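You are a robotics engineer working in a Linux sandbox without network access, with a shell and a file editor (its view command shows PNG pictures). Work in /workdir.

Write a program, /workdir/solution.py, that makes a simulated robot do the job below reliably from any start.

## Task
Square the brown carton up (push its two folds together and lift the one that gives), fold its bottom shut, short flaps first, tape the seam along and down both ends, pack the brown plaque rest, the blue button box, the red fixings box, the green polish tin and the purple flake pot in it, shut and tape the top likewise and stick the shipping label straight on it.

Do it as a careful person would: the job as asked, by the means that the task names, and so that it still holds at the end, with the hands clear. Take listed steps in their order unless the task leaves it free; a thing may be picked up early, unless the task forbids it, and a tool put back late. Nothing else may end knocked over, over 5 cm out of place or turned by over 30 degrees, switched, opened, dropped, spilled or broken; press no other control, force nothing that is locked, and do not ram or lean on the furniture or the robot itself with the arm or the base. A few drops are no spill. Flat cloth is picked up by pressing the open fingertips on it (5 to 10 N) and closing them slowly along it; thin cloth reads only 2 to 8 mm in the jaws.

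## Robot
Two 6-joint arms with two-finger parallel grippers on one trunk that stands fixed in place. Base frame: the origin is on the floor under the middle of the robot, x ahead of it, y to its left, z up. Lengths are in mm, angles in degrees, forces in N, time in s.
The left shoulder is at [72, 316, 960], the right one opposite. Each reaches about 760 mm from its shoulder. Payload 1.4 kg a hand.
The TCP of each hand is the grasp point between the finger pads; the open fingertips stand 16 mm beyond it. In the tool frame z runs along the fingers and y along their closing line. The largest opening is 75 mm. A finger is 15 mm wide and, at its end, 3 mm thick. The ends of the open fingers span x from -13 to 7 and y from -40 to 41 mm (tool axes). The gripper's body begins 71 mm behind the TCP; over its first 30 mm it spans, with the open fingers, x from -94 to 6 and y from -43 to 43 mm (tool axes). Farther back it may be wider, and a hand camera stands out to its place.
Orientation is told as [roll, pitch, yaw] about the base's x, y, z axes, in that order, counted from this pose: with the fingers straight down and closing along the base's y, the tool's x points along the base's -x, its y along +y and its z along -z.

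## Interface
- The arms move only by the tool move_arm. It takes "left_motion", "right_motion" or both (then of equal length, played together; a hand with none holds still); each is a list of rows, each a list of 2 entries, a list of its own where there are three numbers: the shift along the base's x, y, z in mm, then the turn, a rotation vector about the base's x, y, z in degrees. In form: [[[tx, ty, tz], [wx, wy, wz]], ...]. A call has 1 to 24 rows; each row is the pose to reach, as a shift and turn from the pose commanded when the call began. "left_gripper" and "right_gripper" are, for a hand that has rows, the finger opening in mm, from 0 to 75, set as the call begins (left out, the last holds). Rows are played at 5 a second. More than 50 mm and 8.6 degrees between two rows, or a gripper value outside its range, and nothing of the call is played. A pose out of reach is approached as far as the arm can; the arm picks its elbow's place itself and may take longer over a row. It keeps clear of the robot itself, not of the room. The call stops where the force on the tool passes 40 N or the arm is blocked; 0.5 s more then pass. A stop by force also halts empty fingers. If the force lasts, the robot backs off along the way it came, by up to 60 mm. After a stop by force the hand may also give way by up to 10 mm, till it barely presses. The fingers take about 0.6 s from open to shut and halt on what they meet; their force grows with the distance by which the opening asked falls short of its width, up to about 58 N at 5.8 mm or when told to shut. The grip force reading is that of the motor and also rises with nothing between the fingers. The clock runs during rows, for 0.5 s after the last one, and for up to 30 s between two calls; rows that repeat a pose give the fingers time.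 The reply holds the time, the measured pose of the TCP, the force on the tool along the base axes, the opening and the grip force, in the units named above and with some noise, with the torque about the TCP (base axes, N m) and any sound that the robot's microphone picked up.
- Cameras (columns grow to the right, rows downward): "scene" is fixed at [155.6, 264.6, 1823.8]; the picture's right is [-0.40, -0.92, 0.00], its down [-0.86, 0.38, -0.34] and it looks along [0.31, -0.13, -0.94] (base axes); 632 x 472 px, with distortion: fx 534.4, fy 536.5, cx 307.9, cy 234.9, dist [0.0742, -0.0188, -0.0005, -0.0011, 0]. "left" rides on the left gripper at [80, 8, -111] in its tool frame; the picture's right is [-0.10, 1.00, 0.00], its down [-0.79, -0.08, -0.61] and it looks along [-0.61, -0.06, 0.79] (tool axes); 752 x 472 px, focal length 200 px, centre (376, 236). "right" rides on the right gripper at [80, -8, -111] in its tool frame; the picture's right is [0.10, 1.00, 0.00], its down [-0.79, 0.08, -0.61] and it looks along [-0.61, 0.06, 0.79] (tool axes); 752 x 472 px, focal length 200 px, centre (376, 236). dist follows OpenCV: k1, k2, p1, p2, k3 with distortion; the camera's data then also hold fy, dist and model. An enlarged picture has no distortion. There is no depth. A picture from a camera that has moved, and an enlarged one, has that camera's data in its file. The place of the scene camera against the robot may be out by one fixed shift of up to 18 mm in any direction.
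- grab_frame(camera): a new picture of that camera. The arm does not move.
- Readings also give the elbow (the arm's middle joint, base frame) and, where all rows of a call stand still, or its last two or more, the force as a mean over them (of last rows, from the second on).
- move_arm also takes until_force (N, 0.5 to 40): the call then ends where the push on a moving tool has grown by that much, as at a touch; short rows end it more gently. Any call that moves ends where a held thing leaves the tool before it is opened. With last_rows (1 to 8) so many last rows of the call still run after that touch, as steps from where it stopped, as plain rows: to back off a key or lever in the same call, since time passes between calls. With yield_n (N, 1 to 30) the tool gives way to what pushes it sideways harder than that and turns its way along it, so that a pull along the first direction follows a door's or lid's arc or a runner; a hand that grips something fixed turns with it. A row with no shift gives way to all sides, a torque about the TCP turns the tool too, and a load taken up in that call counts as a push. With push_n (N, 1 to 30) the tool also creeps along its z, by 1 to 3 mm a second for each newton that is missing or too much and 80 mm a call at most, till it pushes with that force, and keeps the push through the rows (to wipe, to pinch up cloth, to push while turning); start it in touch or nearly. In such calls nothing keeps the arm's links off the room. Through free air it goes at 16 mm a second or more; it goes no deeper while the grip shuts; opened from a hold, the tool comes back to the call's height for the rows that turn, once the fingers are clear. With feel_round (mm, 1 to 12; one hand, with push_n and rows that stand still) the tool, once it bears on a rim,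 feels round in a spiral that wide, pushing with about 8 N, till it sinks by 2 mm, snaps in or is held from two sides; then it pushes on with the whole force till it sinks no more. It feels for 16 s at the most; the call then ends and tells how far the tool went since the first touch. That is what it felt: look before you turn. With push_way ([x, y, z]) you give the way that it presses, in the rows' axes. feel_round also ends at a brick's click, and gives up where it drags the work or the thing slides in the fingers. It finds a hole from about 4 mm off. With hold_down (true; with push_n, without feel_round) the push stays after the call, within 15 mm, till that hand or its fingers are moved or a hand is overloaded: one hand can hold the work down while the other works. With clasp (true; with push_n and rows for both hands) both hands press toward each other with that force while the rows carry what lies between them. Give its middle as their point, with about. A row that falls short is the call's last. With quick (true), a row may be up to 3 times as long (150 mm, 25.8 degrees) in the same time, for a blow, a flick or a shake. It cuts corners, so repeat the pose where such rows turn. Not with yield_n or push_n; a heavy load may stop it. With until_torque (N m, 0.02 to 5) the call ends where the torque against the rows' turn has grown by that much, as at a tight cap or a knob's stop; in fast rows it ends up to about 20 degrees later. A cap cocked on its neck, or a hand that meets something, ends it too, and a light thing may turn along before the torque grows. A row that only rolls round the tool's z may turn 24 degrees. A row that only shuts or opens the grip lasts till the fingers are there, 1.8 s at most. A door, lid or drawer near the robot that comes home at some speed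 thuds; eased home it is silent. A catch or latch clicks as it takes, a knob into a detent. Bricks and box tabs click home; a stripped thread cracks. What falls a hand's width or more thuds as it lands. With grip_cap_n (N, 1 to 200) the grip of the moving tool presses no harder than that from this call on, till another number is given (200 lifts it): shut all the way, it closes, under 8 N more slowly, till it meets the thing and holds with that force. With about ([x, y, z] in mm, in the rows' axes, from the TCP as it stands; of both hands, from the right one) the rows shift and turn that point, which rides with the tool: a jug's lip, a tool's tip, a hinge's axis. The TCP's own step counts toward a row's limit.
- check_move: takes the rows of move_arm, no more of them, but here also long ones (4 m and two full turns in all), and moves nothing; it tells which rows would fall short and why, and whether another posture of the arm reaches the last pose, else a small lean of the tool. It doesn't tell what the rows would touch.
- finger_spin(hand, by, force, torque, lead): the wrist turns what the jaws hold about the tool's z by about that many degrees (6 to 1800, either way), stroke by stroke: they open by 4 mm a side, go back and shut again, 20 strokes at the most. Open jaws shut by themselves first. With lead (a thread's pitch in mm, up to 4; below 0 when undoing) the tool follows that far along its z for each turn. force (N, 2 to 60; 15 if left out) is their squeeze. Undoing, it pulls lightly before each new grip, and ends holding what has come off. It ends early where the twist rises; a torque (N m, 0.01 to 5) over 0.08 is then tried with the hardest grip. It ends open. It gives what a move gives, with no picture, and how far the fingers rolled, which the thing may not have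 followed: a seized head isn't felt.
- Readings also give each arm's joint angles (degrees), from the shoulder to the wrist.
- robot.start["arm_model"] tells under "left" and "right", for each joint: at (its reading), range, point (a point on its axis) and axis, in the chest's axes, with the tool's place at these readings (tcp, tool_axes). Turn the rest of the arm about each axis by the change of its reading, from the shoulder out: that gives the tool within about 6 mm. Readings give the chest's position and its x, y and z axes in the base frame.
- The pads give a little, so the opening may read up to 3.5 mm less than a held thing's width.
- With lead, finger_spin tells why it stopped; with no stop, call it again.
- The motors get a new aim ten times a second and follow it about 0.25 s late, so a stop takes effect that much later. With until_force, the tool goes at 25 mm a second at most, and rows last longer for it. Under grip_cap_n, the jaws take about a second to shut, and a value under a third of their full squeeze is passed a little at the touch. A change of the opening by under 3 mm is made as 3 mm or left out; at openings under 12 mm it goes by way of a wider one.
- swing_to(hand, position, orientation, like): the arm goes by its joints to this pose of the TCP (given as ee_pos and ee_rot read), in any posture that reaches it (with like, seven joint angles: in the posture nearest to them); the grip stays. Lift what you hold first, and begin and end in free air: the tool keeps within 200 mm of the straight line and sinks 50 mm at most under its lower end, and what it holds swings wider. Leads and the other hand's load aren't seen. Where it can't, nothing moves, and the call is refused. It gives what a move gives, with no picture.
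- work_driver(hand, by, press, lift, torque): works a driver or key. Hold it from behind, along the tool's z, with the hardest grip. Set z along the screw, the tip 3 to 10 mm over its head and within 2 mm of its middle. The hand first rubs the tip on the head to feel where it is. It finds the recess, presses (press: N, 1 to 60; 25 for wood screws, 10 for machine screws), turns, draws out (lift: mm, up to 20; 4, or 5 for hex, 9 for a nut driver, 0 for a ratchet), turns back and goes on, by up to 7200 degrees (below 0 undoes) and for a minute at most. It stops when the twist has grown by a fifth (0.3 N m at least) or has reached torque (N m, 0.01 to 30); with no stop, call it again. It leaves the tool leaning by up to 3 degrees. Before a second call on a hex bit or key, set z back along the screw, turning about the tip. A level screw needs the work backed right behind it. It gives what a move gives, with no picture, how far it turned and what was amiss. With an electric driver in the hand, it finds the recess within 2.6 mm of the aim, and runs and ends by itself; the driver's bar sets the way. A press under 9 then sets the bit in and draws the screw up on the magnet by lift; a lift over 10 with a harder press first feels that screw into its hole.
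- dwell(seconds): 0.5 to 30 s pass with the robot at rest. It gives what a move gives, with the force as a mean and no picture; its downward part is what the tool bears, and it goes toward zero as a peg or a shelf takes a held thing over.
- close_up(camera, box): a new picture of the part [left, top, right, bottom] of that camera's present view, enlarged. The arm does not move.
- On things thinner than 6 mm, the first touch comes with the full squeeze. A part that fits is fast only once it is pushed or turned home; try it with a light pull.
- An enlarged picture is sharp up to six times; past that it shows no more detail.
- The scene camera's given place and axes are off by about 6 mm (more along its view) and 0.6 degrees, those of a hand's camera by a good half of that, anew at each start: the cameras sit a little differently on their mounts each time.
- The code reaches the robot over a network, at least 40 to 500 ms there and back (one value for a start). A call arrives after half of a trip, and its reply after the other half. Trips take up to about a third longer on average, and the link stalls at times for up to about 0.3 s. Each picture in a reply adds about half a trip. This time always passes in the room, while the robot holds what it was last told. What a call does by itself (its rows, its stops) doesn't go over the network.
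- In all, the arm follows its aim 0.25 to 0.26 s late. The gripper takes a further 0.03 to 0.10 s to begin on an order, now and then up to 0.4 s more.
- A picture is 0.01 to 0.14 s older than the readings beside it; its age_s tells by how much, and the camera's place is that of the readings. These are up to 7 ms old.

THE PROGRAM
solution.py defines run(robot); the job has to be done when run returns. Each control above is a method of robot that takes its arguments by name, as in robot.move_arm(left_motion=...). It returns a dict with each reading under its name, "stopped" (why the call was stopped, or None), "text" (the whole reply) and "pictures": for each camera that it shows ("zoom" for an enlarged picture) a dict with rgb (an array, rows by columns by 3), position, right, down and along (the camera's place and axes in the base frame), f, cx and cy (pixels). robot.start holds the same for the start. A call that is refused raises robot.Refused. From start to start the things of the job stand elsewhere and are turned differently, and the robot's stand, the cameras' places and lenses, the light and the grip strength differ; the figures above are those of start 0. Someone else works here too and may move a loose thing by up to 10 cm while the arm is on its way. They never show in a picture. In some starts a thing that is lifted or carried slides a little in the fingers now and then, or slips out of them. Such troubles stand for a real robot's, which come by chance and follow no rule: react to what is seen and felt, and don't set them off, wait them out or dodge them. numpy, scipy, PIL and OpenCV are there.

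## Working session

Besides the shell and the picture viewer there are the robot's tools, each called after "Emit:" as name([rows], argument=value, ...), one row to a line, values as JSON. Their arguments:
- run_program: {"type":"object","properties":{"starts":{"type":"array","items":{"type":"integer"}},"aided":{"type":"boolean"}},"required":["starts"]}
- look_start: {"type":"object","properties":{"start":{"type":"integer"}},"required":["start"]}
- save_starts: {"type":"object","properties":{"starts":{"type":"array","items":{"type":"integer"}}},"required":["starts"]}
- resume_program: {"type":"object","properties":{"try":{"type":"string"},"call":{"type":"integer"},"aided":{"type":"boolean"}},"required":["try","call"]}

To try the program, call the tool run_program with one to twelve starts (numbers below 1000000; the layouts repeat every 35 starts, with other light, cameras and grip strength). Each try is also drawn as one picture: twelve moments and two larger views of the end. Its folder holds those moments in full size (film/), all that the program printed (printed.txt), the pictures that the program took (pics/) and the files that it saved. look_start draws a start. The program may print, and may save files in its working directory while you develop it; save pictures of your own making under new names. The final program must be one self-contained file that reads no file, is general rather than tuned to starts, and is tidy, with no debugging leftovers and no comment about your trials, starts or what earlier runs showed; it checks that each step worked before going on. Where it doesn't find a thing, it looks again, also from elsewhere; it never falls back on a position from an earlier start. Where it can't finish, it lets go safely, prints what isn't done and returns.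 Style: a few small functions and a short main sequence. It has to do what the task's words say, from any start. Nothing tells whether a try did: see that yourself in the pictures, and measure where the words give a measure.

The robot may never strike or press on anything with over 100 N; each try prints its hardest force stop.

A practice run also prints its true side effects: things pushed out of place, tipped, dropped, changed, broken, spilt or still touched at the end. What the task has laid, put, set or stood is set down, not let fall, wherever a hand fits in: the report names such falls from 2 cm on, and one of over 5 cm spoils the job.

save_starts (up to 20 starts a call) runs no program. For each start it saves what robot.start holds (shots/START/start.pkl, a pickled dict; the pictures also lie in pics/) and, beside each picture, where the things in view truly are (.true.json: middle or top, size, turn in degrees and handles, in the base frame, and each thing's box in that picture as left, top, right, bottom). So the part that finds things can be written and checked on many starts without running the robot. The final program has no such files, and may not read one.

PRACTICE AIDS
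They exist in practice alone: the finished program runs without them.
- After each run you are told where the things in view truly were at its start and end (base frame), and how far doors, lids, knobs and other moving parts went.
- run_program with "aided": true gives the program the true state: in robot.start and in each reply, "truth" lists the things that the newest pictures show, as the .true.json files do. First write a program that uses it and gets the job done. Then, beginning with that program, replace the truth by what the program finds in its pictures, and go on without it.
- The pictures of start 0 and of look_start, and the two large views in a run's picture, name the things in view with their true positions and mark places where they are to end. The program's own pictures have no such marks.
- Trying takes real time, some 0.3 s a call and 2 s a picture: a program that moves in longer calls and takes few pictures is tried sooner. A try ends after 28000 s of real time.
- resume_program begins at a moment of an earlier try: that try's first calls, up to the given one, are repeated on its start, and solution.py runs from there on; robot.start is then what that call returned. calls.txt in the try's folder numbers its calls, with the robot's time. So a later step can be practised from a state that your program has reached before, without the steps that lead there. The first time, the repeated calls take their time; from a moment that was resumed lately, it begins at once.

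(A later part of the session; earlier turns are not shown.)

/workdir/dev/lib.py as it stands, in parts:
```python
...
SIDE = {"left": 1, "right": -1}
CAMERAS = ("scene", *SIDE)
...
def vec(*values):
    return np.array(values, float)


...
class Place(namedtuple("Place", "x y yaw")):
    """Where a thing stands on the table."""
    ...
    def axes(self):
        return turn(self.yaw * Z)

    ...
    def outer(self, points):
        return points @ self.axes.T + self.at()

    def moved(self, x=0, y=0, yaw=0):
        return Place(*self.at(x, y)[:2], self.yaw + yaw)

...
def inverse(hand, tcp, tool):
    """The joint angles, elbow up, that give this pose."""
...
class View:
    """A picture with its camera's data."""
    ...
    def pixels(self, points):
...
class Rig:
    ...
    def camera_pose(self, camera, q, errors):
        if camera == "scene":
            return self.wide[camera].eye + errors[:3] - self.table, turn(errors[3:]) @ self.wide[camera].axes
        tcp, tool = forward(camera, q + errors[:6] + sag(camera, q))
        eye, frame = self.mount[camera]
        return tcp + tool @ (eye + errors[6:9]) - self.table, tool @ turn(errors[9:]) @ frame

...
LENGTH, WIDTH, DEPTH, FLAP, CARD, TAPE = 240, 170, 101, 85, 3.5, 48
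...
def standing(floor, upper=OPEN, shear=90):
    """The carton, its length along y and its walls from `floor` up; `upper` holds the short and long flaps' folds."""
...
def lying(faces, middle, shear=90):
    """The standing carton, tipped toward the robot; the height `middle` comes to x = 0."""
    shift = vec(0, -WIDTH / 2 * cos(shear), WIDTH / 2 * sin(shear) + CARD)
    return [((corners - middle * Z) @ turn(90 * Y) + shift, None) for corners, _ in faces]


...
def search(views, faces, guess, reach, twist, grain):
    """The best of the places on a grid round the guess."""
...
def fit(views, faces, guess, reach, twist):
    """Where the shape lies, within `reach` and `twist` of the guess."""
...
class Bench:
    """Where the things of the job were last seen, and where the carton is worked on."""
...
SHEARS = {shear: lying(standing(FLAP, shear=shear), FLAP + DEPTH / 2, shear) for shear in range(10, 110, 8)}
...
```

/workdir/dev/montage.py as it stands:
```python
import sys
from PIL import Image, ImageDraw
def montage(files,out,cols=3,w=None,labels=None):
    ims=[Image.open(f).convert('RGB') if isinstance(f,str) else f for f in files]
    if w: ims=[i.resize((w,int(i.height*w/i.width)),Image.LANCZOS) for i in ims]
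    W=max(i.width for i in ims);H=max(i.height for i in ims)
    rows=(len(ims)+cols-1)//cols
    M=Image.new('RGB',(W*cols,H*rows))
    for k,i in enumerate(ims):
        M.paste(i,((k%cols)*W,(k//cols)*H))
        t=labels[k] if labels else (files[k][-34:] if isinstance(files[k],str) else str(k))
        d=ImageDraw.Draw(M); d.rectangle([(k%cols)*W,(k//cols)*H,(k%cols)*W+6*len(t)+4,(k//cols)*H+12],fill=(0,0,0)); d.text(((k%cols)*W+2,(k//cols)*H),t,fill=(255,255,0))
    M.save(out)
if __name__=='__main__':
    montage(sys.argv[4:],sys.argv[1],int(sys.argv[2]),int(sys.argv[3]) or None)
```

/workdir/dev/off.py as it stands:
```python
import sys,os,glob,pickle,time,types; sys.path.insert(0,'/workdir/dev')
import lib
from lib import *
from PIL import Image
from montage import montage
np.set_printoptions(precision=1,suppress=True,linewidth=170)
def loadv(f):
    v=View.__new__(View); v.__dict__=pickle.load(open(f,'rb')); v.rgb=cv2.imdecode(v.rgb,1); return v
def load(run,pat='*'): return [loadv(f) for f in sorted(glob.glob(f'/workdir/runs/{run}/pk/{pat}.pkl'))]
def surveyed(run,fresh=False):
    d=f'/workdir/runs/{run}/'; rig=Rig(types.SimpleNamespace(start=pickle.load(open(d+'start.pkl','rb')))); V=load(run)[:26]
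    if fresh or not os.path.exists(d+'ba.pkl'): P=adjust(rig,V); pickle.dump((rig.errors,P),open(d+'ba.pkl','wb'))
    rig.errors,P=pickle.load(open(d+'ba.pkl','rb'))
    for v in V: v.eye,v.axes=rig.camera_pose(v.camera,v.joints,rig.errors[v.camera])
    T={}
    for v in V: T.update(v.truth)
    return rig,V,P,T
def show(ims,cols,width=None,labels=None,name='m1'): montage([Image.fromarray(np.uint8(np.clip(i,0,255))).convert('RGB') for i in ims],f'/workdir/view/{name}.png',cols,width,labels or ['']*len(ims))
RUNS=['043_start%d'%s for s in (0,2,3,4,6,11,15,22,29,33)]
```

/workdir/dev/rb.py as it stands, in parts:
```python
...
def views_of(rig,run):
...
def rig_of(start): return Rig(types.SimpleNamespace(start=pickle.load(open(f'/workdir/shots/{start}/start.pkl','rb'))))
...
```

```bash
cd /workdir/dev; cat fitshow.py | head -30; cat > a174.py <<'E'
from rb import *
run,start='100_start174',174
rig=rig_of(start); V=views_of(rig,run); bench=Bench(rig,V[:26])
print(rig.errors,rig.table); print({k:vec(*v) for k,v in bench.__dict__.items() if isinstance(v,Place)})
import json
def view(n,cam):
    f=glob.glob(f'/workdir/runs/{run}/pics/{n:03d}_*.png')[0]; j=json.load(open(f[:-3]+'json')); j['rgb']=np.array(Image.open(f).convert('RGB')); v=View(cam,j)
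    if cam in SIDE: e,fr=rig.mount[cam]; tool=v.axes@fr.T; v.joints=inverse(cam,v.eye-tool@e,tool)
    v.eye,v.axes=rig.camera_pose(cam,v.joints,rig.errors[cam]); return v
def draw(v,faces,p):
    im=v.rgb.copy()
    for c,_ in faces: cv2.polylines(im,[np.int32(v.pixels(p.outer(c)))],True,(0,0,255),1)
    return im
g=bench.flat.moved(y=WIDTH/2); ims=[]
for n,most in ((59,2),(72,42),(86,110),(100,110)):
    vs=[view(n+i,c) for i,c in enumerate(CAMERAS)]
    F={s:fit(vs,f,g,115,15) for s,f in SHEARS.items() if s<=most}; s=max(F,key=lambda s:F[s].merit); g=F[s].place
    print(n,s,vec(*g),{k:(round(f.score,2),int(f.merit)) for k,f in F.items() if abs(k-s)<20})
    if n in(72,86): ims+=[draw(v,SHEARS[s],g) for v in vs]
show(ims,3,580)
E
python a174.py; grep -h -E "SEE.*carton (10|18|26|34|42) " ../runs/09[149]*/log.txt | awk '{print $5}' | sort | uniq -c
```

```text
"""fitshow.py RUN N [N...]: views of a fit with the winning shape drawn; prints all states' scores"""
from off import *
def loadfit(run,n):
    ns,shapes,guess,reach,twist,st,pl,sc,name=pickle.load(open(f'/workdir/runs/{run}/pk/{n:03d}.fit','rb'))
    return [load(run,'%03d_*'%k)[0] for k in ns],shapes,Place(*guess),reach,twist,st,Place(*pl),sc,name
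def draw(v,faces,pl,col=(0,255,0),im=None):
    im=v.rgb.copy() if im is None else im; pts=next(evidence(v,faces,pl,1))[0]
    for p in v.pixels(pts@pl.axes.T+pl.at()): cv2.circle(im,(int(round(p[0])),int(round(p[1]))),1,col,-1)
    return im
if __name__=='__main__':
    ims=[]
    for a in sys.argv[1:]:
        if not a.isdigit(): run=a; continue
        V,shapes,guess,reach,twist,st,pl,sc,name=loadfit(run,int(a))
        print(run,a,name,[(s,vec(*p).round().tolist(),round(float(k),2),int(u)) for s,f in shapes.items() for p,k,u in [fit(V,f,guess,reach,twist)]])
        ims+=[draw(v,shapes[st],pl) for v in V]
    show(ims,len(V),500)
{'left': array([ 2. ,  0.1,  0.1, -2.7,  1.9,  0.9,  2.5,  1.8, -2.3, -0.2,  0.1, -0. ]), 'right': array([-0.7,  0.7, -0.6,  1.5,  1.8, -6.8,  2.3,  1.3,  5.2, -0.2, -0. , -0.1]), 'scene': array([25.2, -6.2,  0.4, -0.6,  0.9, -1.9])} [  0.    0.  731.4]
{'carton': array([485.1,  20.7,  -4.9]), 'board': array([ 490.1, -352.4,    3.9]), 'gun': array([ 484.6, -265.4,    1.1]), 'label': array([ 453.1, -428.9,    3.9]), 'order': array([515.7, 418.4, -57.7]), 'spot': array([415. ,  18.8,   0. ]), 'taping': array([445., -45., -81.]), 'packing': array([415. ,  18.8,   0. ]), 'turning': array([415. ,  56.8,   0. ]), 'flat': array([369.4,  19.8,   0. ])}
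59 2 [377.8 104.2   0. ] {2: (np.float64(0.85), 944)}
72 26 [377.8 109.8  -0.7] {10: (np.float64(0.31), -399), 18: (np.float64(0.47), 294), 26: (np.float64(0.53), 345), 34: (np.float64(0.46), 195), 42: (np.float64(0.33), -78)}
86 18 [416.8  25.6   0.1] {10: (np.float64(0.36), 25), 18: (np.float64(0.68), 1035), 26: (np.float64(0.53), 389), 34: (np.float64(0.4), 231), 2: (np.float64(0.54), -16)}
100 90 [408.4   0.1  -2.6] {74: (np.float64(0.4), 50), 82: (np.float64(0.45), 368), 90: (np.float64(0.71), 1122), 98: (np.float64(0.44), 408), 106: (np.float64(0.36), 29)}
     36 18
```

View /workdir/view/m1.png

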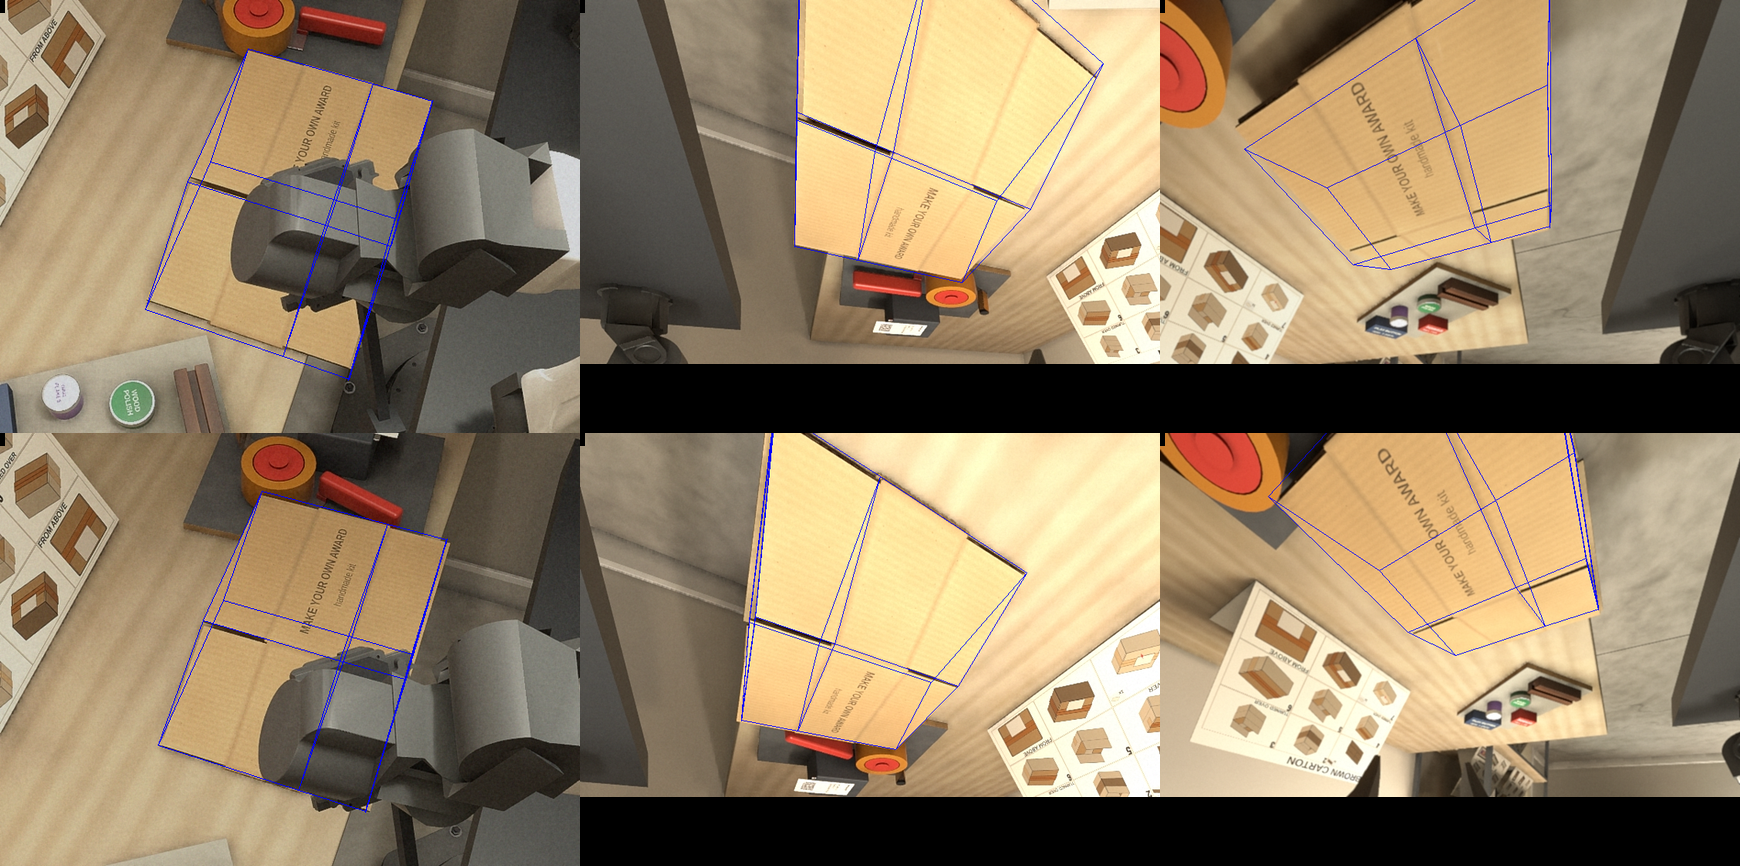

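```bash
cd /workdir/dev; sed -i '/^g=bench.flat/,$d' a174.py; cat > a174b.py <<'E'
from a174 import *
vs=[view(72+i,c) for i,c in enumerate(CAMERAS)]; g=Place(377.8,104.2,0)
for s in range(12,30,2):
    faces=lying(standing(FLAP,shear=s),FLAP+DEPTH/2,s)
    c=search(vs,faces,g,115,15,7); f=fit(vs,faces,g,115,15); m=search(vs,faces,g,25,2,2.3); m=search(vs,faces,m.place,3,1,.7)
    print(s,'coarse',vec(*c.place),'%.2f'%c.score,'fit',vec(*f.place),'%.2f %d'%f[1:],'wide',vec(*m.place),'%.2f %d'%m[1:])
E
python a174b.py | tail -9; grep -h -E "SEE.*carton 18 " ../runs/09[149]*/log.txt | sed -E 's/.*off//' | tr -s ' ' | tr '\n' ' '
```

```text
12 coarse [377.8  97.4  -1.5] 0.38 fit [377.2  94.4  -0.8] 0.33 -234 wide [377.2  94.4  -0.9] 0.33 -232
14 coarse [377.8  97.4  -1.5] 0.43 fit [377.2  94.   -0.7] 0.41 -37 wide [377.2  93.9  -0.7] 0.41 -37
16 coarse [384.6  97.4  -1.5] 0.50 fit [377.1  94.   -0.7] 0.47 91 wide [377.2  93.9  -0.7] 0.47 96
18 coarse [377.8  97.4   0. ] 0.60 fit [382.9  98.    0.1] 0.47 296 wide [382.9  98.    0.1] 0.47 299
20 coarse [377.8  97.4   0. ] 0.76 fit [377.8 101.4  -0.8] 0.61 849 wide [377.8 101.3  -0.9] 0.64 839
22 coarse [377.8  97.4   0. ] 0.80 fit [377.8  96.8  -0.8] 0.72 852 wide [377.8  96.7  -0.8] 0.75 895
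24 coarse [377.8  97.4  -1.7] 0.70 fit [377.8 107.7  -0.7] 0.58 557 wide [377.8 107.5  -0.7] 0.62 546
26 coarse [377.8 104.2  -1.7] 0.63 fit [377.8 109.8  -0.7] 0.55 346 wide [377.8 109.8  -0.7] 0.53 346
28 coarse [377.8 111.   -1.7] 0.57 fit [377.8 112.6  -0.7] 0.55 265 wide [377.8 112.7  -0.7] 0.55 264
 [ 1.1 -0.6 -1.8] s0.86 cpu7  [-0.6 2.3 -1.1] s0.79 cpu5  [ 0.6 6.8 -0.7] s0.85 cpu6  [ 0.5 1.7 -0.3] s0.76 cpu7  [ 1.2 -5.1 -1.4] s0.71 cpu5  [ 4.6 3.9 -1.8] s0.67 cpu6  [ 2.2 1.7 -1.5] s0.75 cpu6  [-2.9 3.4 -1.1] s0.66 cpu6  [ 0. 2.3 -1. ] s0.68 cpu6  [ 0.6 6.2 -0.8] s0.93 cpu6  [ 1.7 1.7 -0.9] s0.63 cpu6  [ 0.5 5.1 -1.1] s0.83 cpu6  [ 1.7 -7.4 0.1] s0.61 cpu7  [-1.7 5.1 -0.6] s0.93 cpu7  [ 1.7 2.3 -1.9] s0.76 cpu7  [ 0. 5.1 -0.4] s0.84 cpu7  [ 0.6 6.8 -0.7] s0.73 cpu6  [ 1.2 6.8 -1.6] s0.71 cpu7  [-0.6 2.3 -0.8] s0.69 cpu7  [ 1.6 6.2 -1.1] s0.53 cpu7  [ 1. 4.5 -0.8] s0.72 cpu7  [ 0.6 -0.6 -1.2] s0.81 cpu7  [ 4. 1.7 -0.3] s0.54 cpu7  [ 2.8 0.6 -0.8] s0.64 cpu7  [ 2.7 0.6 -1.9] s0.64 cpu6  [ 5.1 4.5 -2. ] s0.71 cpu6  [ 0. 4. -0.3] s0.66 cpu7  [-0.1 7.4 -0.9] s0.96 cpu5  [ 0. 4. -1.1] s0.87 cpu6  [ 1.7 6.2 -0.9] s0.75 cpu6  [-2.3 6.8 0.1] s0.75 cpu7  [ 3.4 3.4 -1.8] s0.76 cpu6  [-2.9 3.3 -0.7] s0.71 cpu6  [-0.6 2.9 -1.5] s0.74 cpu6  [-1.7 0. -0.8] s0.73 cpu6  [-2.3 1.6 -0.4] s0.80 cpu6 
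```

```bash
cd /workdir/dev; sed -n 126,310p ../runs/100_start174/calls.txt | awk '{printf "%s:%s:%s ", $1,int($2),substr($4,1,1)}'; python - <<'E'
import glob
from PIL import Image
from montage import montage
r='/workdir/runs/100_start174/'
N=[168,171,175,205,223,227,250,267,271,294,311,315,338,339,549,576]
montage([Image.open(glob.glob(r+'pics/%03d_*.png'%n)[0]).convert('RGB') for n in N],'/workdir/view/m1.png',4,440,[str(n) for n in N])
E
```

```text
126:299:m 127:301:m 128:303:m 129:305:m 130:306:m 131:315:d 132:317:m 133:321:m 134:321:c 135:321:c 136:325:m 137:325:c 138:327:m 139:327:c 140:330:m 141:330:c 142:332:m 143:334:m 144:334:g 145:336:m 146:337:g 147:340:m 148:340:g 149:342:m 150:345:m 151:349:m 152:354:m 153:356:m 154:362:m 155:363:m 156:365:m 157:367:m 158:370:m 159:372:m 160:374:m 161:378:m 162:383:m 163:385:m 164:386:m 165:388:m 166:388:s 167:393:m 168:394:m 169:396:m 170:398:m 171:401:m 172:402:s 173:402:c 174:402:c 175:402:c 176:408:m 177:409:m 178:411:m 179:413:m 180:421:d 181:423:m 182:427:m 183:427:c 184:428:c 185:431:m 186:431:c 187:434:m 188:434:c 189:436:m 190:438:m 191:438:g 192:440:m 193:441:g 194:444:m 195:444:g 196:446:m 197:449:m 198:454:m 199:458:m 200:460:m 201:465:m 202:467:m 203:468:m 204:471:m 205:474:m 206:476:m 207:478:m 208:481:m 209:486:m 210:487:m 211:489:m 212:490:m 213:493:m 214:493:c 215:494:c 216:494:c 217:500:m 218:501:m 219:503:m 220:505:m 221:514:d 222:516:m 223:520:m 224:520:c 225:520:c 226:523:m 227:524:c 228:526:m 229:526:c 230:528:m 231:530:m 232:530:g 233:533:m 234:533:g 235:537:m 236:537:g 237:539:m 238:541:m 239:546:m 240:550:m 241:552:m 242:557:m 243:559:m 244:560:m 245:563:m 246:566:m 247:568:m 248:570:m 249:574:m 250:578:m 251:579:m 252:581:m 253:583:m 254:586:m 255:586:c 256:586:c 257:586:c 258:592:m 259:594:m 260:596:m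 261:597:m 262:606:d 263:608:m 264:612:m 265:612:c 266:612:c 267:616:m 268:616:c 269:618:m 270:618:c 271:620:m 272:622:m 273:622:g 274:625:m 275:625:g 276:629:m 277:629:g 278:631:m 279:633:m 280:638:m 281:642:m 282:644:m 283:650:m 284:651:m 285:653:m 286:656:m 287:658:m 288:661:m 289:662:m 290:666:m 291:670:m 292:671:m 293:673:m 294:675:m 295:678:m 296:678:c 297:678:c 298:679:c 299:679:c 300:683:m 301:687:m 302:689:m 303:692:m 304:692:c 305:692:c 306:692:c 307:697:m 308:701:m 309:703:m 310:706:m 
```

View /workdir/view/m1.png

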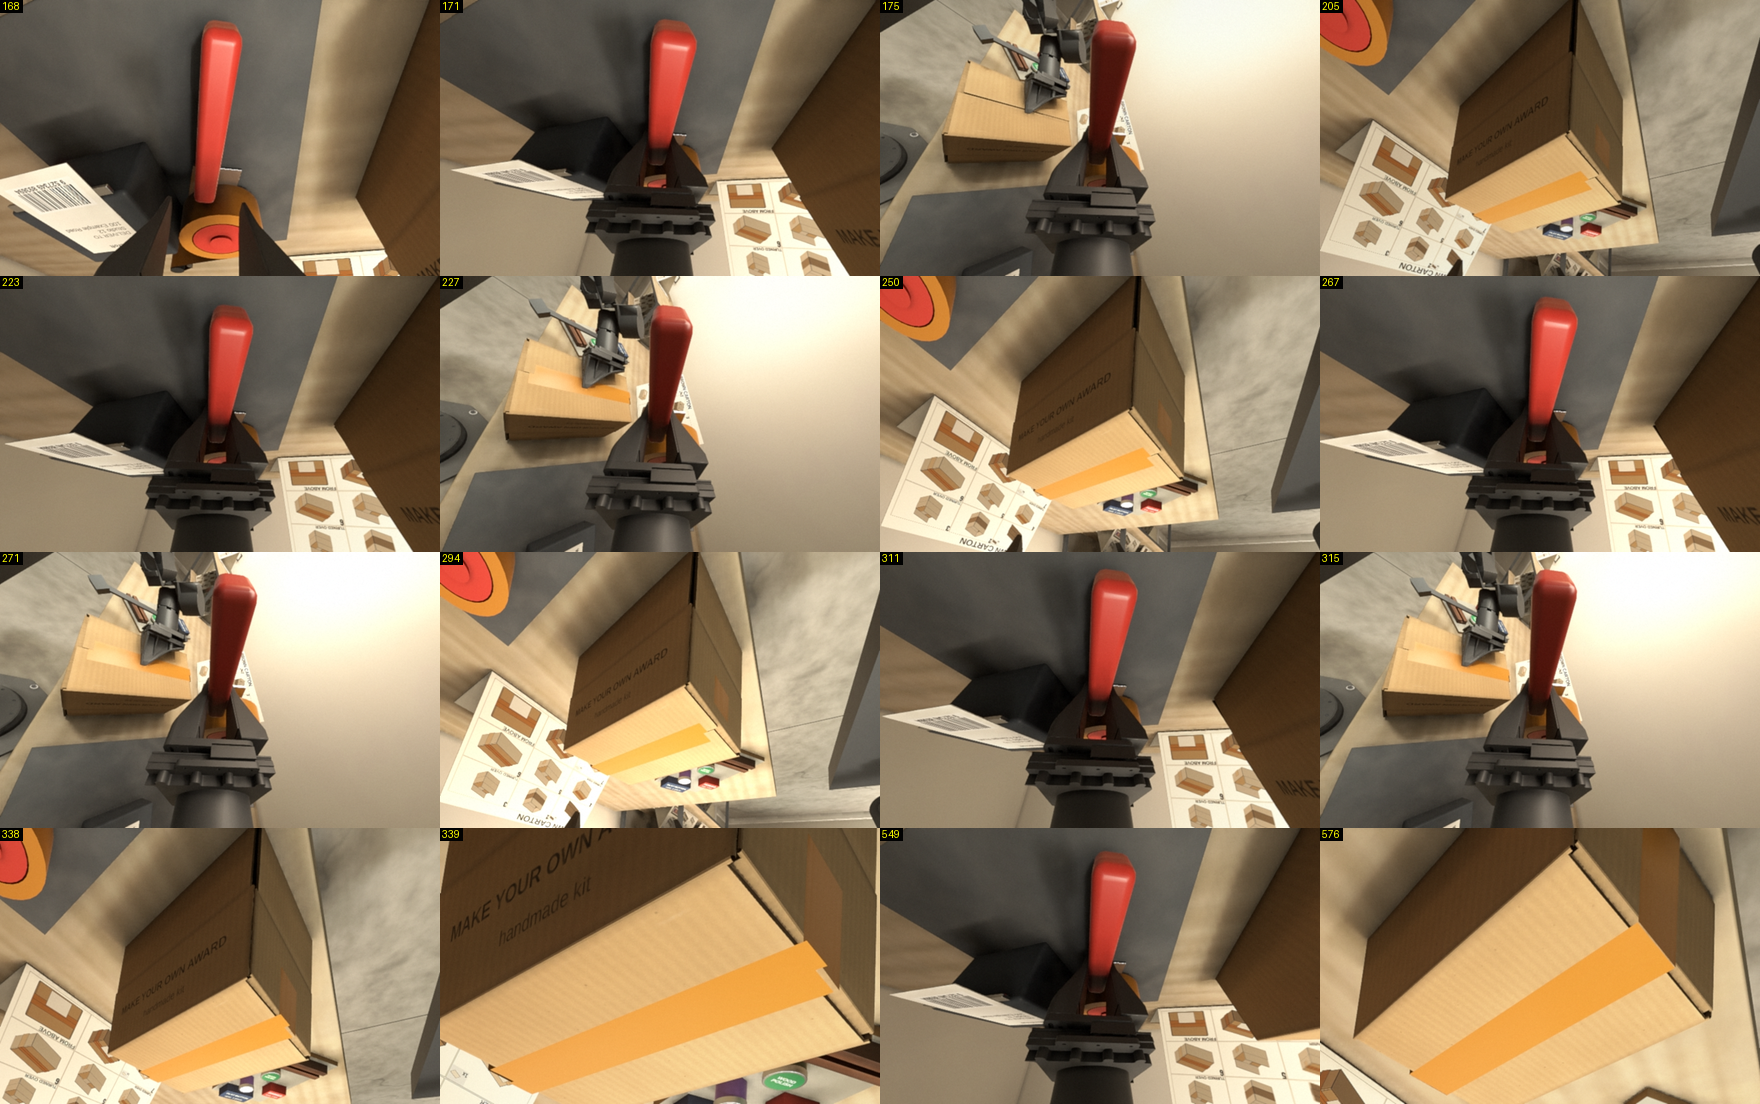

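```bash
cd /workdir; for r in runs/09[0-9]_* runs/100_*; do n=$(ls $r/pics | grep -c '_right.png'); echo -n "${r#runs/}:$(( (n-12) )) "; done | sed 's/_start/ /g' | tr ' ' '\n' | paste - - | awk -F: '$2!=6' | tr '\n\t' '  '; cat T
```

```text
090 73:3 090 74:9 090 80:3 091 89:9 092 104:0 092 105:8 092 97:8 093 104:0 094 109:8 094 139:9 095 115:-12 096 141:8 096 148:3 096 153:12 096 155:9 098 148:-12 099 159:3 099 162:8 099 163:9 099 166:8 099 168:3 100 174:15 100 203:9 #!/usr/bin/env python
"""condensed tape attempts of the last batch (or run prefix)"""
import glob,re,sys
n=sys.argv[1] if sys.argv[1:] else sorted(glob.glob('/workdir/runs/*'))[-1].split('/')[-1][:3]
for d in sorted(glob.glob(f'/workdir/runs/{n}*'),key=lambda d:int(d.split('start')[1])):
    out=None; snd=''
    for l in open(d+'/log.txt'):
        if l.startswith('==') and 'take_gun' in l: out='%s %s:'%(d.split('start')[1],l.split()[1])
        if out is None: continue
        if 'NOTE' in l: snd=''.join(c for w,c in (('rip','r'),('snap','S'),('thud','T'),('left the tool','L'),('passed its','F'),('blocked','B'),('reach','O')) if w in l)
        elif l.startswith('    .'):
            if 'run_tape' in l or snd: out+=' '+(snd or '-')
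            snd=''
        elif l.startswith('SEE') and 'carton' in l: print(out,'|',re.sub(r' off .*? s| cpu\d+| tilt 90| t\d+ carton',' ',l[4:].strip())); out=None
    if out: print(out)
```

```bash
cd /workdir; grep -E 'run_tape|NOTE' runs/099_start161/log.txt | head -24 | cut -c1-170
```

```text
    . 135 t306 run_tape:1227 r [616 -26 242] e[11 -2 12] F[-4 -1 -7] w22
    . 136 t309 run_tape:1228 l [439 -52 182] e[ -3  -3 -10] F[ 0  0 14] w0 r [603 -30 137] e[ 2 -6  5] F[-7  0 -5] w22
  NOTE 137 ['heard: rip, rip']
    . 137 t313 run_tape:1230 l [444 -45 183] e[ 3  4 -9] F[-7  0 12] w0 r [586 -26 192] e[2 0 2] F[-1  0 -4] w22
  NOTE 138 ['heard: rip, rip']
    . 138 t318 run_tape:1232 l [438 -51 182] e[ -3  -2 -10] F[ 3  2 14] w0 r [507 -36 199] e[ 7  1 -3] F[3 0 6] w22
    . 139 t320 run_tape:1233 l [431   8 183] e[-5  0 -9] F[ 0  2 16] w0
  NOTE 140 ['heard: rip, rip, rip']
    . 140 t325 run_tape:1235 l [430   8 183] e[-5 -1 -9] F[ 0  2 16] w0 r [304 -65 195] e[-7 -2 19] F[ 1 -1 -3] w22
    . 141 t327 run_tape:1235 l [430   8 183] e[-5 -1 -9] F[ 1  2 16] w0 r [305 -66 169] e[-7 -3 -7] F[ 0 -1 -2] w22
  NOTE 142 ['heard: rip']
    . 142 t328 run_tape:1236 l [414   1 182] e[-21  -8 -10] F[ 5  1 16] w0 r [323 -70 164] e[ 6 -7  4] F[-8 -1 -2] w22
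  NOTE 143 ['heard: rip, snap']
    . 143 t331 run_tape:1238 l [414   0 183] e[-21  -8  -9] F[ 4  2 15] w0 r [327 -64 145] e[10 -2 15] F[-12  -1  -4] w22
    . 144 t334 run_tape:1239 l [419   5 183] e[-16  -4  -9] F[-4  0 14] w0 r [297 -65 221] e[ 2 -1  1] F[ 1  1 -6] w22
    . 145 t336 run_tape:1240 r [ 569 -240  232] e[-5 -4 -3] F[-3  1 -5] w22
    . 146 t338 run_tape:1241 l [444 107 267] e[ 9 -1 -5] F[ 0  0 -3] w0
    . 363 t810 run_tape:1227 r [601  -5 159] e[ 8 -3 12] F[-4  0 -5] w22
    . 364 t812 run_tape:1228 l [431 -51  99] e[ -4  -2 -10] F[ 3 -4 13] w0 r [589  -6  55] e[-2 -3  6] F[-7 -2 -4] w22
  NOTE 365 ['heard: rip, snap, rip, rip']
    . 365 t817 run_tape:1230 l [439 -44 100] e[ 4  5 -9] F[-5 -4 11] w0 r [577  -6 100] e[ 3  1 -7] F[12  3 -6] w22
  NOTE 366 ['heard: rip, rip']
    . 366 t821 run_tape:1232 l [434 -48  99] e[ -1   1 -10] F[ 2  3 13] w0 r [499 -24 116] e[ 7  4 -3] F[4 0 4] w22
    . 367 t823 run_tape:1233 l [410   8  99] e[-11   1 -10] F[-1  6 17] w0
```

```bash
cd /workdir; ./T 091 | grep '^89'; ./T 094 | grep '^139'; ./T 099 | cut -c1-60; for b in 079 086 087; do ./T $b | awk '{c[$1]++; l[$1]=l[$1] "\n" $0} END{for(k in c) if(c[k]>2) print l[k]}' | cut -c1-90; done; cat R
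```

```text
89 123: - - r r - r - r rS - - - | 155  90 [443.8 -43.8 -79. ] 0.81 
89 344: - - rS r - r - r rS - - - | 376  90 [453.3 -40.4 -78.7] 0.76 
89 386: - - rS r - r - r rS - - - | 418  90 [453.3 -40.4 -78.7] 0.77 
139 124: - - r r - r - rS S - - - | 156  90 [446.6 -45.1 -77.8] 0.97 
139 165: - - r r - r - r rS - - - | 197  90 [446.6 -46.6 -77.5] 0.89 
139 397: - - rS r - r - r rS - - - | 429  90 [448.6 -50.  -77.3] 1.01 
158 117: - - r r - r - r rS - - - | 149  90 [445.9 -46.  -80
158 338: - - rS r r r - r rS - - - | 370  90 [445.3 -46.6 -7
159 116: - - r r - r - r rS - - - | 148  90 [441.9 -45.6 -80
160 125: - - r r - r - r rS - - - | 157  90 [445.4 -48.4 -78
160 346: - - rS r - r - r rS - - - | 378  90 [450.2 -45.6 -7
161 123: - - r r - r - r rS - - - | 155  90 [453.3 -44.6 -82
161 351: - - rS r - r - r rS - - - | 383  90 [448.  -35.1 -7
162 117: L | 148  50 [441.4 -21.9 -77.2] 0.86 
162 164: L | 195  50 [444.2 -16.3 -78.2] 0.89 
162 211: - - r r - r - r rS - - - | 243  90 [447.7 -46.6 -80
162 432: - - rS r - r - r rS - - - | 464  90 [447.2 -48.7 -7
163 116: - - r r - r - r rS - - - | 148  90 [444.1 -45.6 -78
163 375: - - rS r - r - r rS - - - | 423  90 [445.3 -44.4 -7
164 124: - - r r - r - r rS - - - | 156  90 [446.8 -50.  -83
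164 353: - - rS r - r - r rS - - - | 385  90 [448.  -50.6 -8
165 117: - - r r - r - r rS - - - | 149  90 [435.2 -47.2 -77
165 361: - - rS r - r - r rS - - - | 393  90 [434.4 -43.4 -7
166 116: - - r r - r - r rS - - - | 148  90 [443.8 -46.8 -78
166 344: - - rS r - r - r rS - - - | 390  90 [444.1 -47.2 -7
167 116: - - r r - r - r rS - - - | 148  90 [445.6 -45.6 -78
167 380: - - rS r - r - r rS - - - | 412  90 [446.2 -41.3 -7
168 117: - - r r - r - r rS - - - | 149  90 [445.3 -43.8 -77
169 116: - - r r r r - r rS - - - | 148  90 [442.8 -45.  -77
169 337: - - rS r - r - r rS - - - | 369  90 [444.7 -44.7 -7

43 130: TL | 161  50 [454.7  82.5 -82.4] 0.76 
43 177: - - r r - r - r rS - - - | 209  90 [449.  -44.4 -80.5] 0.84 
43 386: L | 417  50 [443.8 -21.3 -77.5] 0.81 
43 433: - - rS r - r - r rS - - - | 465  90 [450.  -41.2 -78.8] 1.01 

68 131: - - r r r r - r rS - - - | 163  90 [449.9 -39.9 -78.8] 0.94 
68 338: L L | 383  50 [439.8 -13.5 -76. ] 0.84 
68 399: - - rS r - r - r rS - - - | 431  90 [450.2 -36.8 -76.9] 0.87 

57 131: L | 162  50 [459.8  77.8 -84. ] 0.79 
57 178: - - r r - r - r rS - - - | 210  90 [449.9 -45.  -79.5] 0.85 
57 392: - - rS r - r - r rS - - - | 424  90 [447.8 -45.8 -75.7] 0.92 
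#!/usr/bin/env python3
"""./R runprefix: roller error (x,y,z) and force x after each run_tape call"""
import sys,glob,re
for d in sorted(glob.glob('/workdir/runs/'+sys.argv[1]+'*')):
    row=[]
    for l in list(open(d+'/log.txt'))+['==']:
        m=re.search(r'run_tape.* r \[.*?\] e\[(.*?)\] F\[(.*?)\]',l)
        if m: e=m[1].split(); row.append('%3s,%3s,%3s'%tuple(e))
        elif l.startswith('==') and row: print(d.split('start')[1].rjust(3),'|'.join(row[1:9])); row=[]
```

```bash
cd /workdir; ./R 094 | grep -E '^(139|138|140)'; grep -E 'run_tape|NOTE|SEE.*(gun|carton 90)' runs/094_start139/log.txt | sed -n 2,42p | cut -c1-150; grep -E 'TAPED' runs/091_start89/log.txt
```

```text
138   1, -1,  8| -1,  1, -5| 11,  3, -2| -7, -2, 20| -7, -1, -6|  5, -5,  6|  6,  5, 18| -3,  0,  0
138  -3, -2,  8|  0,  1, -6|  9,  2, -2| -4, -2, 19|  0, -7, -8|  9, -4,  4| 12,  8, 20|  3, -1,  1
139  -1, -4,  4| -5, -2, -7| 18,  5,  6| -7,  0, 22| -7, -1, -4| -2, -3,  4|  2, 17, 30| -1,  0, -1
139   0, -2,  8| -4,  0, -5| 17,  1,  0| -8, -2, 20| -7, -1, -5|  3, -2,  6|  3, 10, 23|  0, -2, -1
139   0, -1,  9| -4,  0, -7| 14,  2,  0| -5, -2, 21| -8, -4, -8|  5, -2,  7|  7, 13, 25| -1, -2, -1
140  -3, -2,  9|  1,  2, -3| 15,  4, -1| -4, -3, 21| -4, -3, -6|  4, -3,  6|  3,  7, 17|  3, -1,  0
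140   0, -2, 10|  0,  1, -6| 13,  3,  0| -6, -4, 18| -2, -6, -9|  5, -5,  0|  7,  9, 19|  3, -1,  0
SEE 124 t292 carton 90 [443.2 -45.1 -78.6] off [-0.6  1.2  0.3] s0.72 cpu2
SEE 126 t297 tape gun at rest [ 482.8 -266.9    3. ] off [-1.4  0.7  0.6] s0.81 cpu1
SEE 128 t300 tape gun at rest [ 483.4 -266.9    2.7] off [ 0.7  0.  -0.3] s0.63 cpu0
    . 136 t313 run_tape:1217 r [589 -15 234] e[-6  0  4] F[-7  1 -6] w22
    . 137 t315 run_tape:1218 l [435 -58 185] e[ 1 -3 -7] F[ 2  2 16] w0 r [591 -19 136] e[-1 -4  4] F[-3  0 -4] w22
  NOTE 138 ['heard: rip, rip']
    . 138 t320 run_tape:1220 l [441 -53 187] e[ 6  2 -5] F[-6 -2 14] w0 r [571 -20 183] e[-5 -2 -7] F[11  1 -2] w22
  NOTE 139 ['heard: rip, rip']
    . 139 t324 run_tape:1222 l [435 -58 185] e[ 0 -3 -7] F[ 1  2 15] w0 r [511 -32 208] e[18  5  6] F[3 0 6] w22
    . 140 t326 run_tape:1223 l [420   1 186] e[-4 -1 -6] F[ 0  3 17] w0
  NOTE 141 ['heard: rip, rip, rip']
    . 141 t332 run_tape:1225 l [420  -1 186] e[-4 -3 -6] F[ 0  2 16] w0 r [301 -81 198] e[-7  0 22] F[ 2 -2 -3] w22
    . 142 t333 run_tape:1225 l [420  -1 186] e[-4 -3 -6] F[ 0  2 17] w0 r [300 -82 172] e[-7 -1 -4] F[ 1 -1 -2] w22
  NOTE 143 ['heard: snap, rip']
    . 143 t335 run_tape:1226 l [416  -7 184] e[-8 -9 -8] F[10  6 18] w0 r [310 -83 164] e[-2 -3  4] F[-8 -3 -2] w22
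  NOTE 144 ['heard: snap']
    . 144 t338 run_tape:1228 l [418  -6 184] e[-5 -8 -8] F[ 8  3 17] w0 r [315 -63 160] e[ 2 17 30] F[-14  -3   3] w22
    . 145 t340 run_tape:1229 l [422  -1 187] e[-1 -2 -5] F[-1  0 14] w0 r [290 -85 219] e[-1  0 -1] F[ 0  1 -6] w22
    . 146 t343 run_tape:1230 r [ 582 -230  236] e[-3 -2  1] F[-3  1 -5] w22
    . 147 t344 run_tape:1231 l [428 102 269] e[ 4  0 -3] F[ 2  0 -1] w0
SEE 156 t360 carton 90 [446.6 -45.1 -77.8] off [3.4 0.  0.8] s0.97 cpu3
SEE 165 t387 carton 90 [448.8 -47.2 -78.6] off [ 2.2 -2.2 -0.8] s0.86 cpu1
SEE 167 t391 tape gun at rest [ 489.5 -266.9    2.7] off [ 6.8  0.  -0.3] s0.82 cpu1
SEE 169 t394 tape gun at rest [ 488.9 -269.8    1.9] off [-0.7 -2.9 -0.8] s0.66 cpu0
    . 177 t407 run_tape:1217 r [596 -18 237] e[-5 -1  7] F[-5  0 -6] w22
    . 178 t409 run_tape:1218 l [437 -60 185] e[-3 -3 -7] F[-2  3 15] w0 r [598 -19 140] e[ 0 -2  8] F[-6  1 -5] w22
  NOTE 179 ['heard: rip, rip']
    . 179 t414 run_tape:1220 l [444 -54 186] e[ 4  3 -6] F[-4 -2 13] w0 r [577 -20 185] e[-4  0 -5] F[ 4  2 -7] w22
  NOTE 180 ['heard: rip, rip']
    . 180 t418 run_tape:1222 l [439 -59 185] e[-1 -2 -7] F[ 1  3 15] w0 r [515 -38 202] e[17  1  0] F[4 1 6] w22
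    . 181 t420 run_tape:1223 l [424  -3 186] e[-5 -3 -6] F[ 0  3 17] w0
  NOTE 182 ['heard: rip, rip, rip']
    . 182 t426 run_tape:1225 l [424  -5 187] e[-5 -5 -5] F[ 0  3 17] w0 r [305 -85 196] e[-8 -2 20] F[ 2 -1 -3] w22
    . 183 t427 run_tape:1225 l [424  -5 187] e[-5 -5 -5] F[ 0  4 16] w0 r [307 -84 171] e[-7 -1 -5] F[ 0  0 -2] w22
  NOTE 184 ['heard: rip']
    . 184 t429 run_tape:1226 l [420 -11 183] e[ -9 -11  -9] F[10  6 18] w0 r [321 -85 166] e[ 3 -2  6] F[-7 -2 -2] w22
  NOTE 185 ['heard: rip, snap']
    . 185 t432 run_tape:1228 l [421 -11 183] e[ -8 -10  -9] F[ 7  3 16] w0 r [321 -72 153] e[ 3 10 23] F[-12   1  -1] w22
    . 186 t434 run_tape:1229 l [425  -3 186] e[-4 -3 -6] F[-1 -1 15] w0 r [297 -89 219] e[ 0 -2 -1] F[ 0  0 -6] w22
    . 187 t436 run_tape:1230 r [ 588 -235  235] e[-3 -4  0] F[-3  1 -5] w22
    . 188 t438 run_tape:1231 l [435  97 268] e[ 6 -2 -4] F[ 0 -1 -2] w0
  TAPED 156 True
  TAPED 377 False
  TAPED 419 True
```

```bash
cd /workdir; ls; cmp solution.py dev/solution_100.py && echo same; wc -l solution.py; grep -n "SHEARS" solution.py; ls runs 2>/dev/null | tail -15
```

```text
G
L
R
S
T
dev
pics
runs
shots
solution.py
start0
view
same
1554 solution.py
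981:SHEARS = {shear: lying(standing(FLAP, shear=shear), FLAP + DEPTH / 2, shear) for shear in range(10, 110, 8)}
982:SHEARS[2] = [(corners - WIDTH / 2 * Y, None) for corners, _ in FLAT_CARTON]
989:        shear = see_carton(rig, bench, {shear: faces for shear, faces in SHEARS.items() if shear <= most}, guess)
1075:    turn_over(rig, bench, SHEARS[90], standing(BOTTOM_UP), (0, 138), (50, 136))
099_start167
099_start168
099_start169
100_start170
100_start171
100_start172
100_start173
100_start174
100_start175
100_start176
100_start177
100_start178
100_start179
100_start194
100_start203
```

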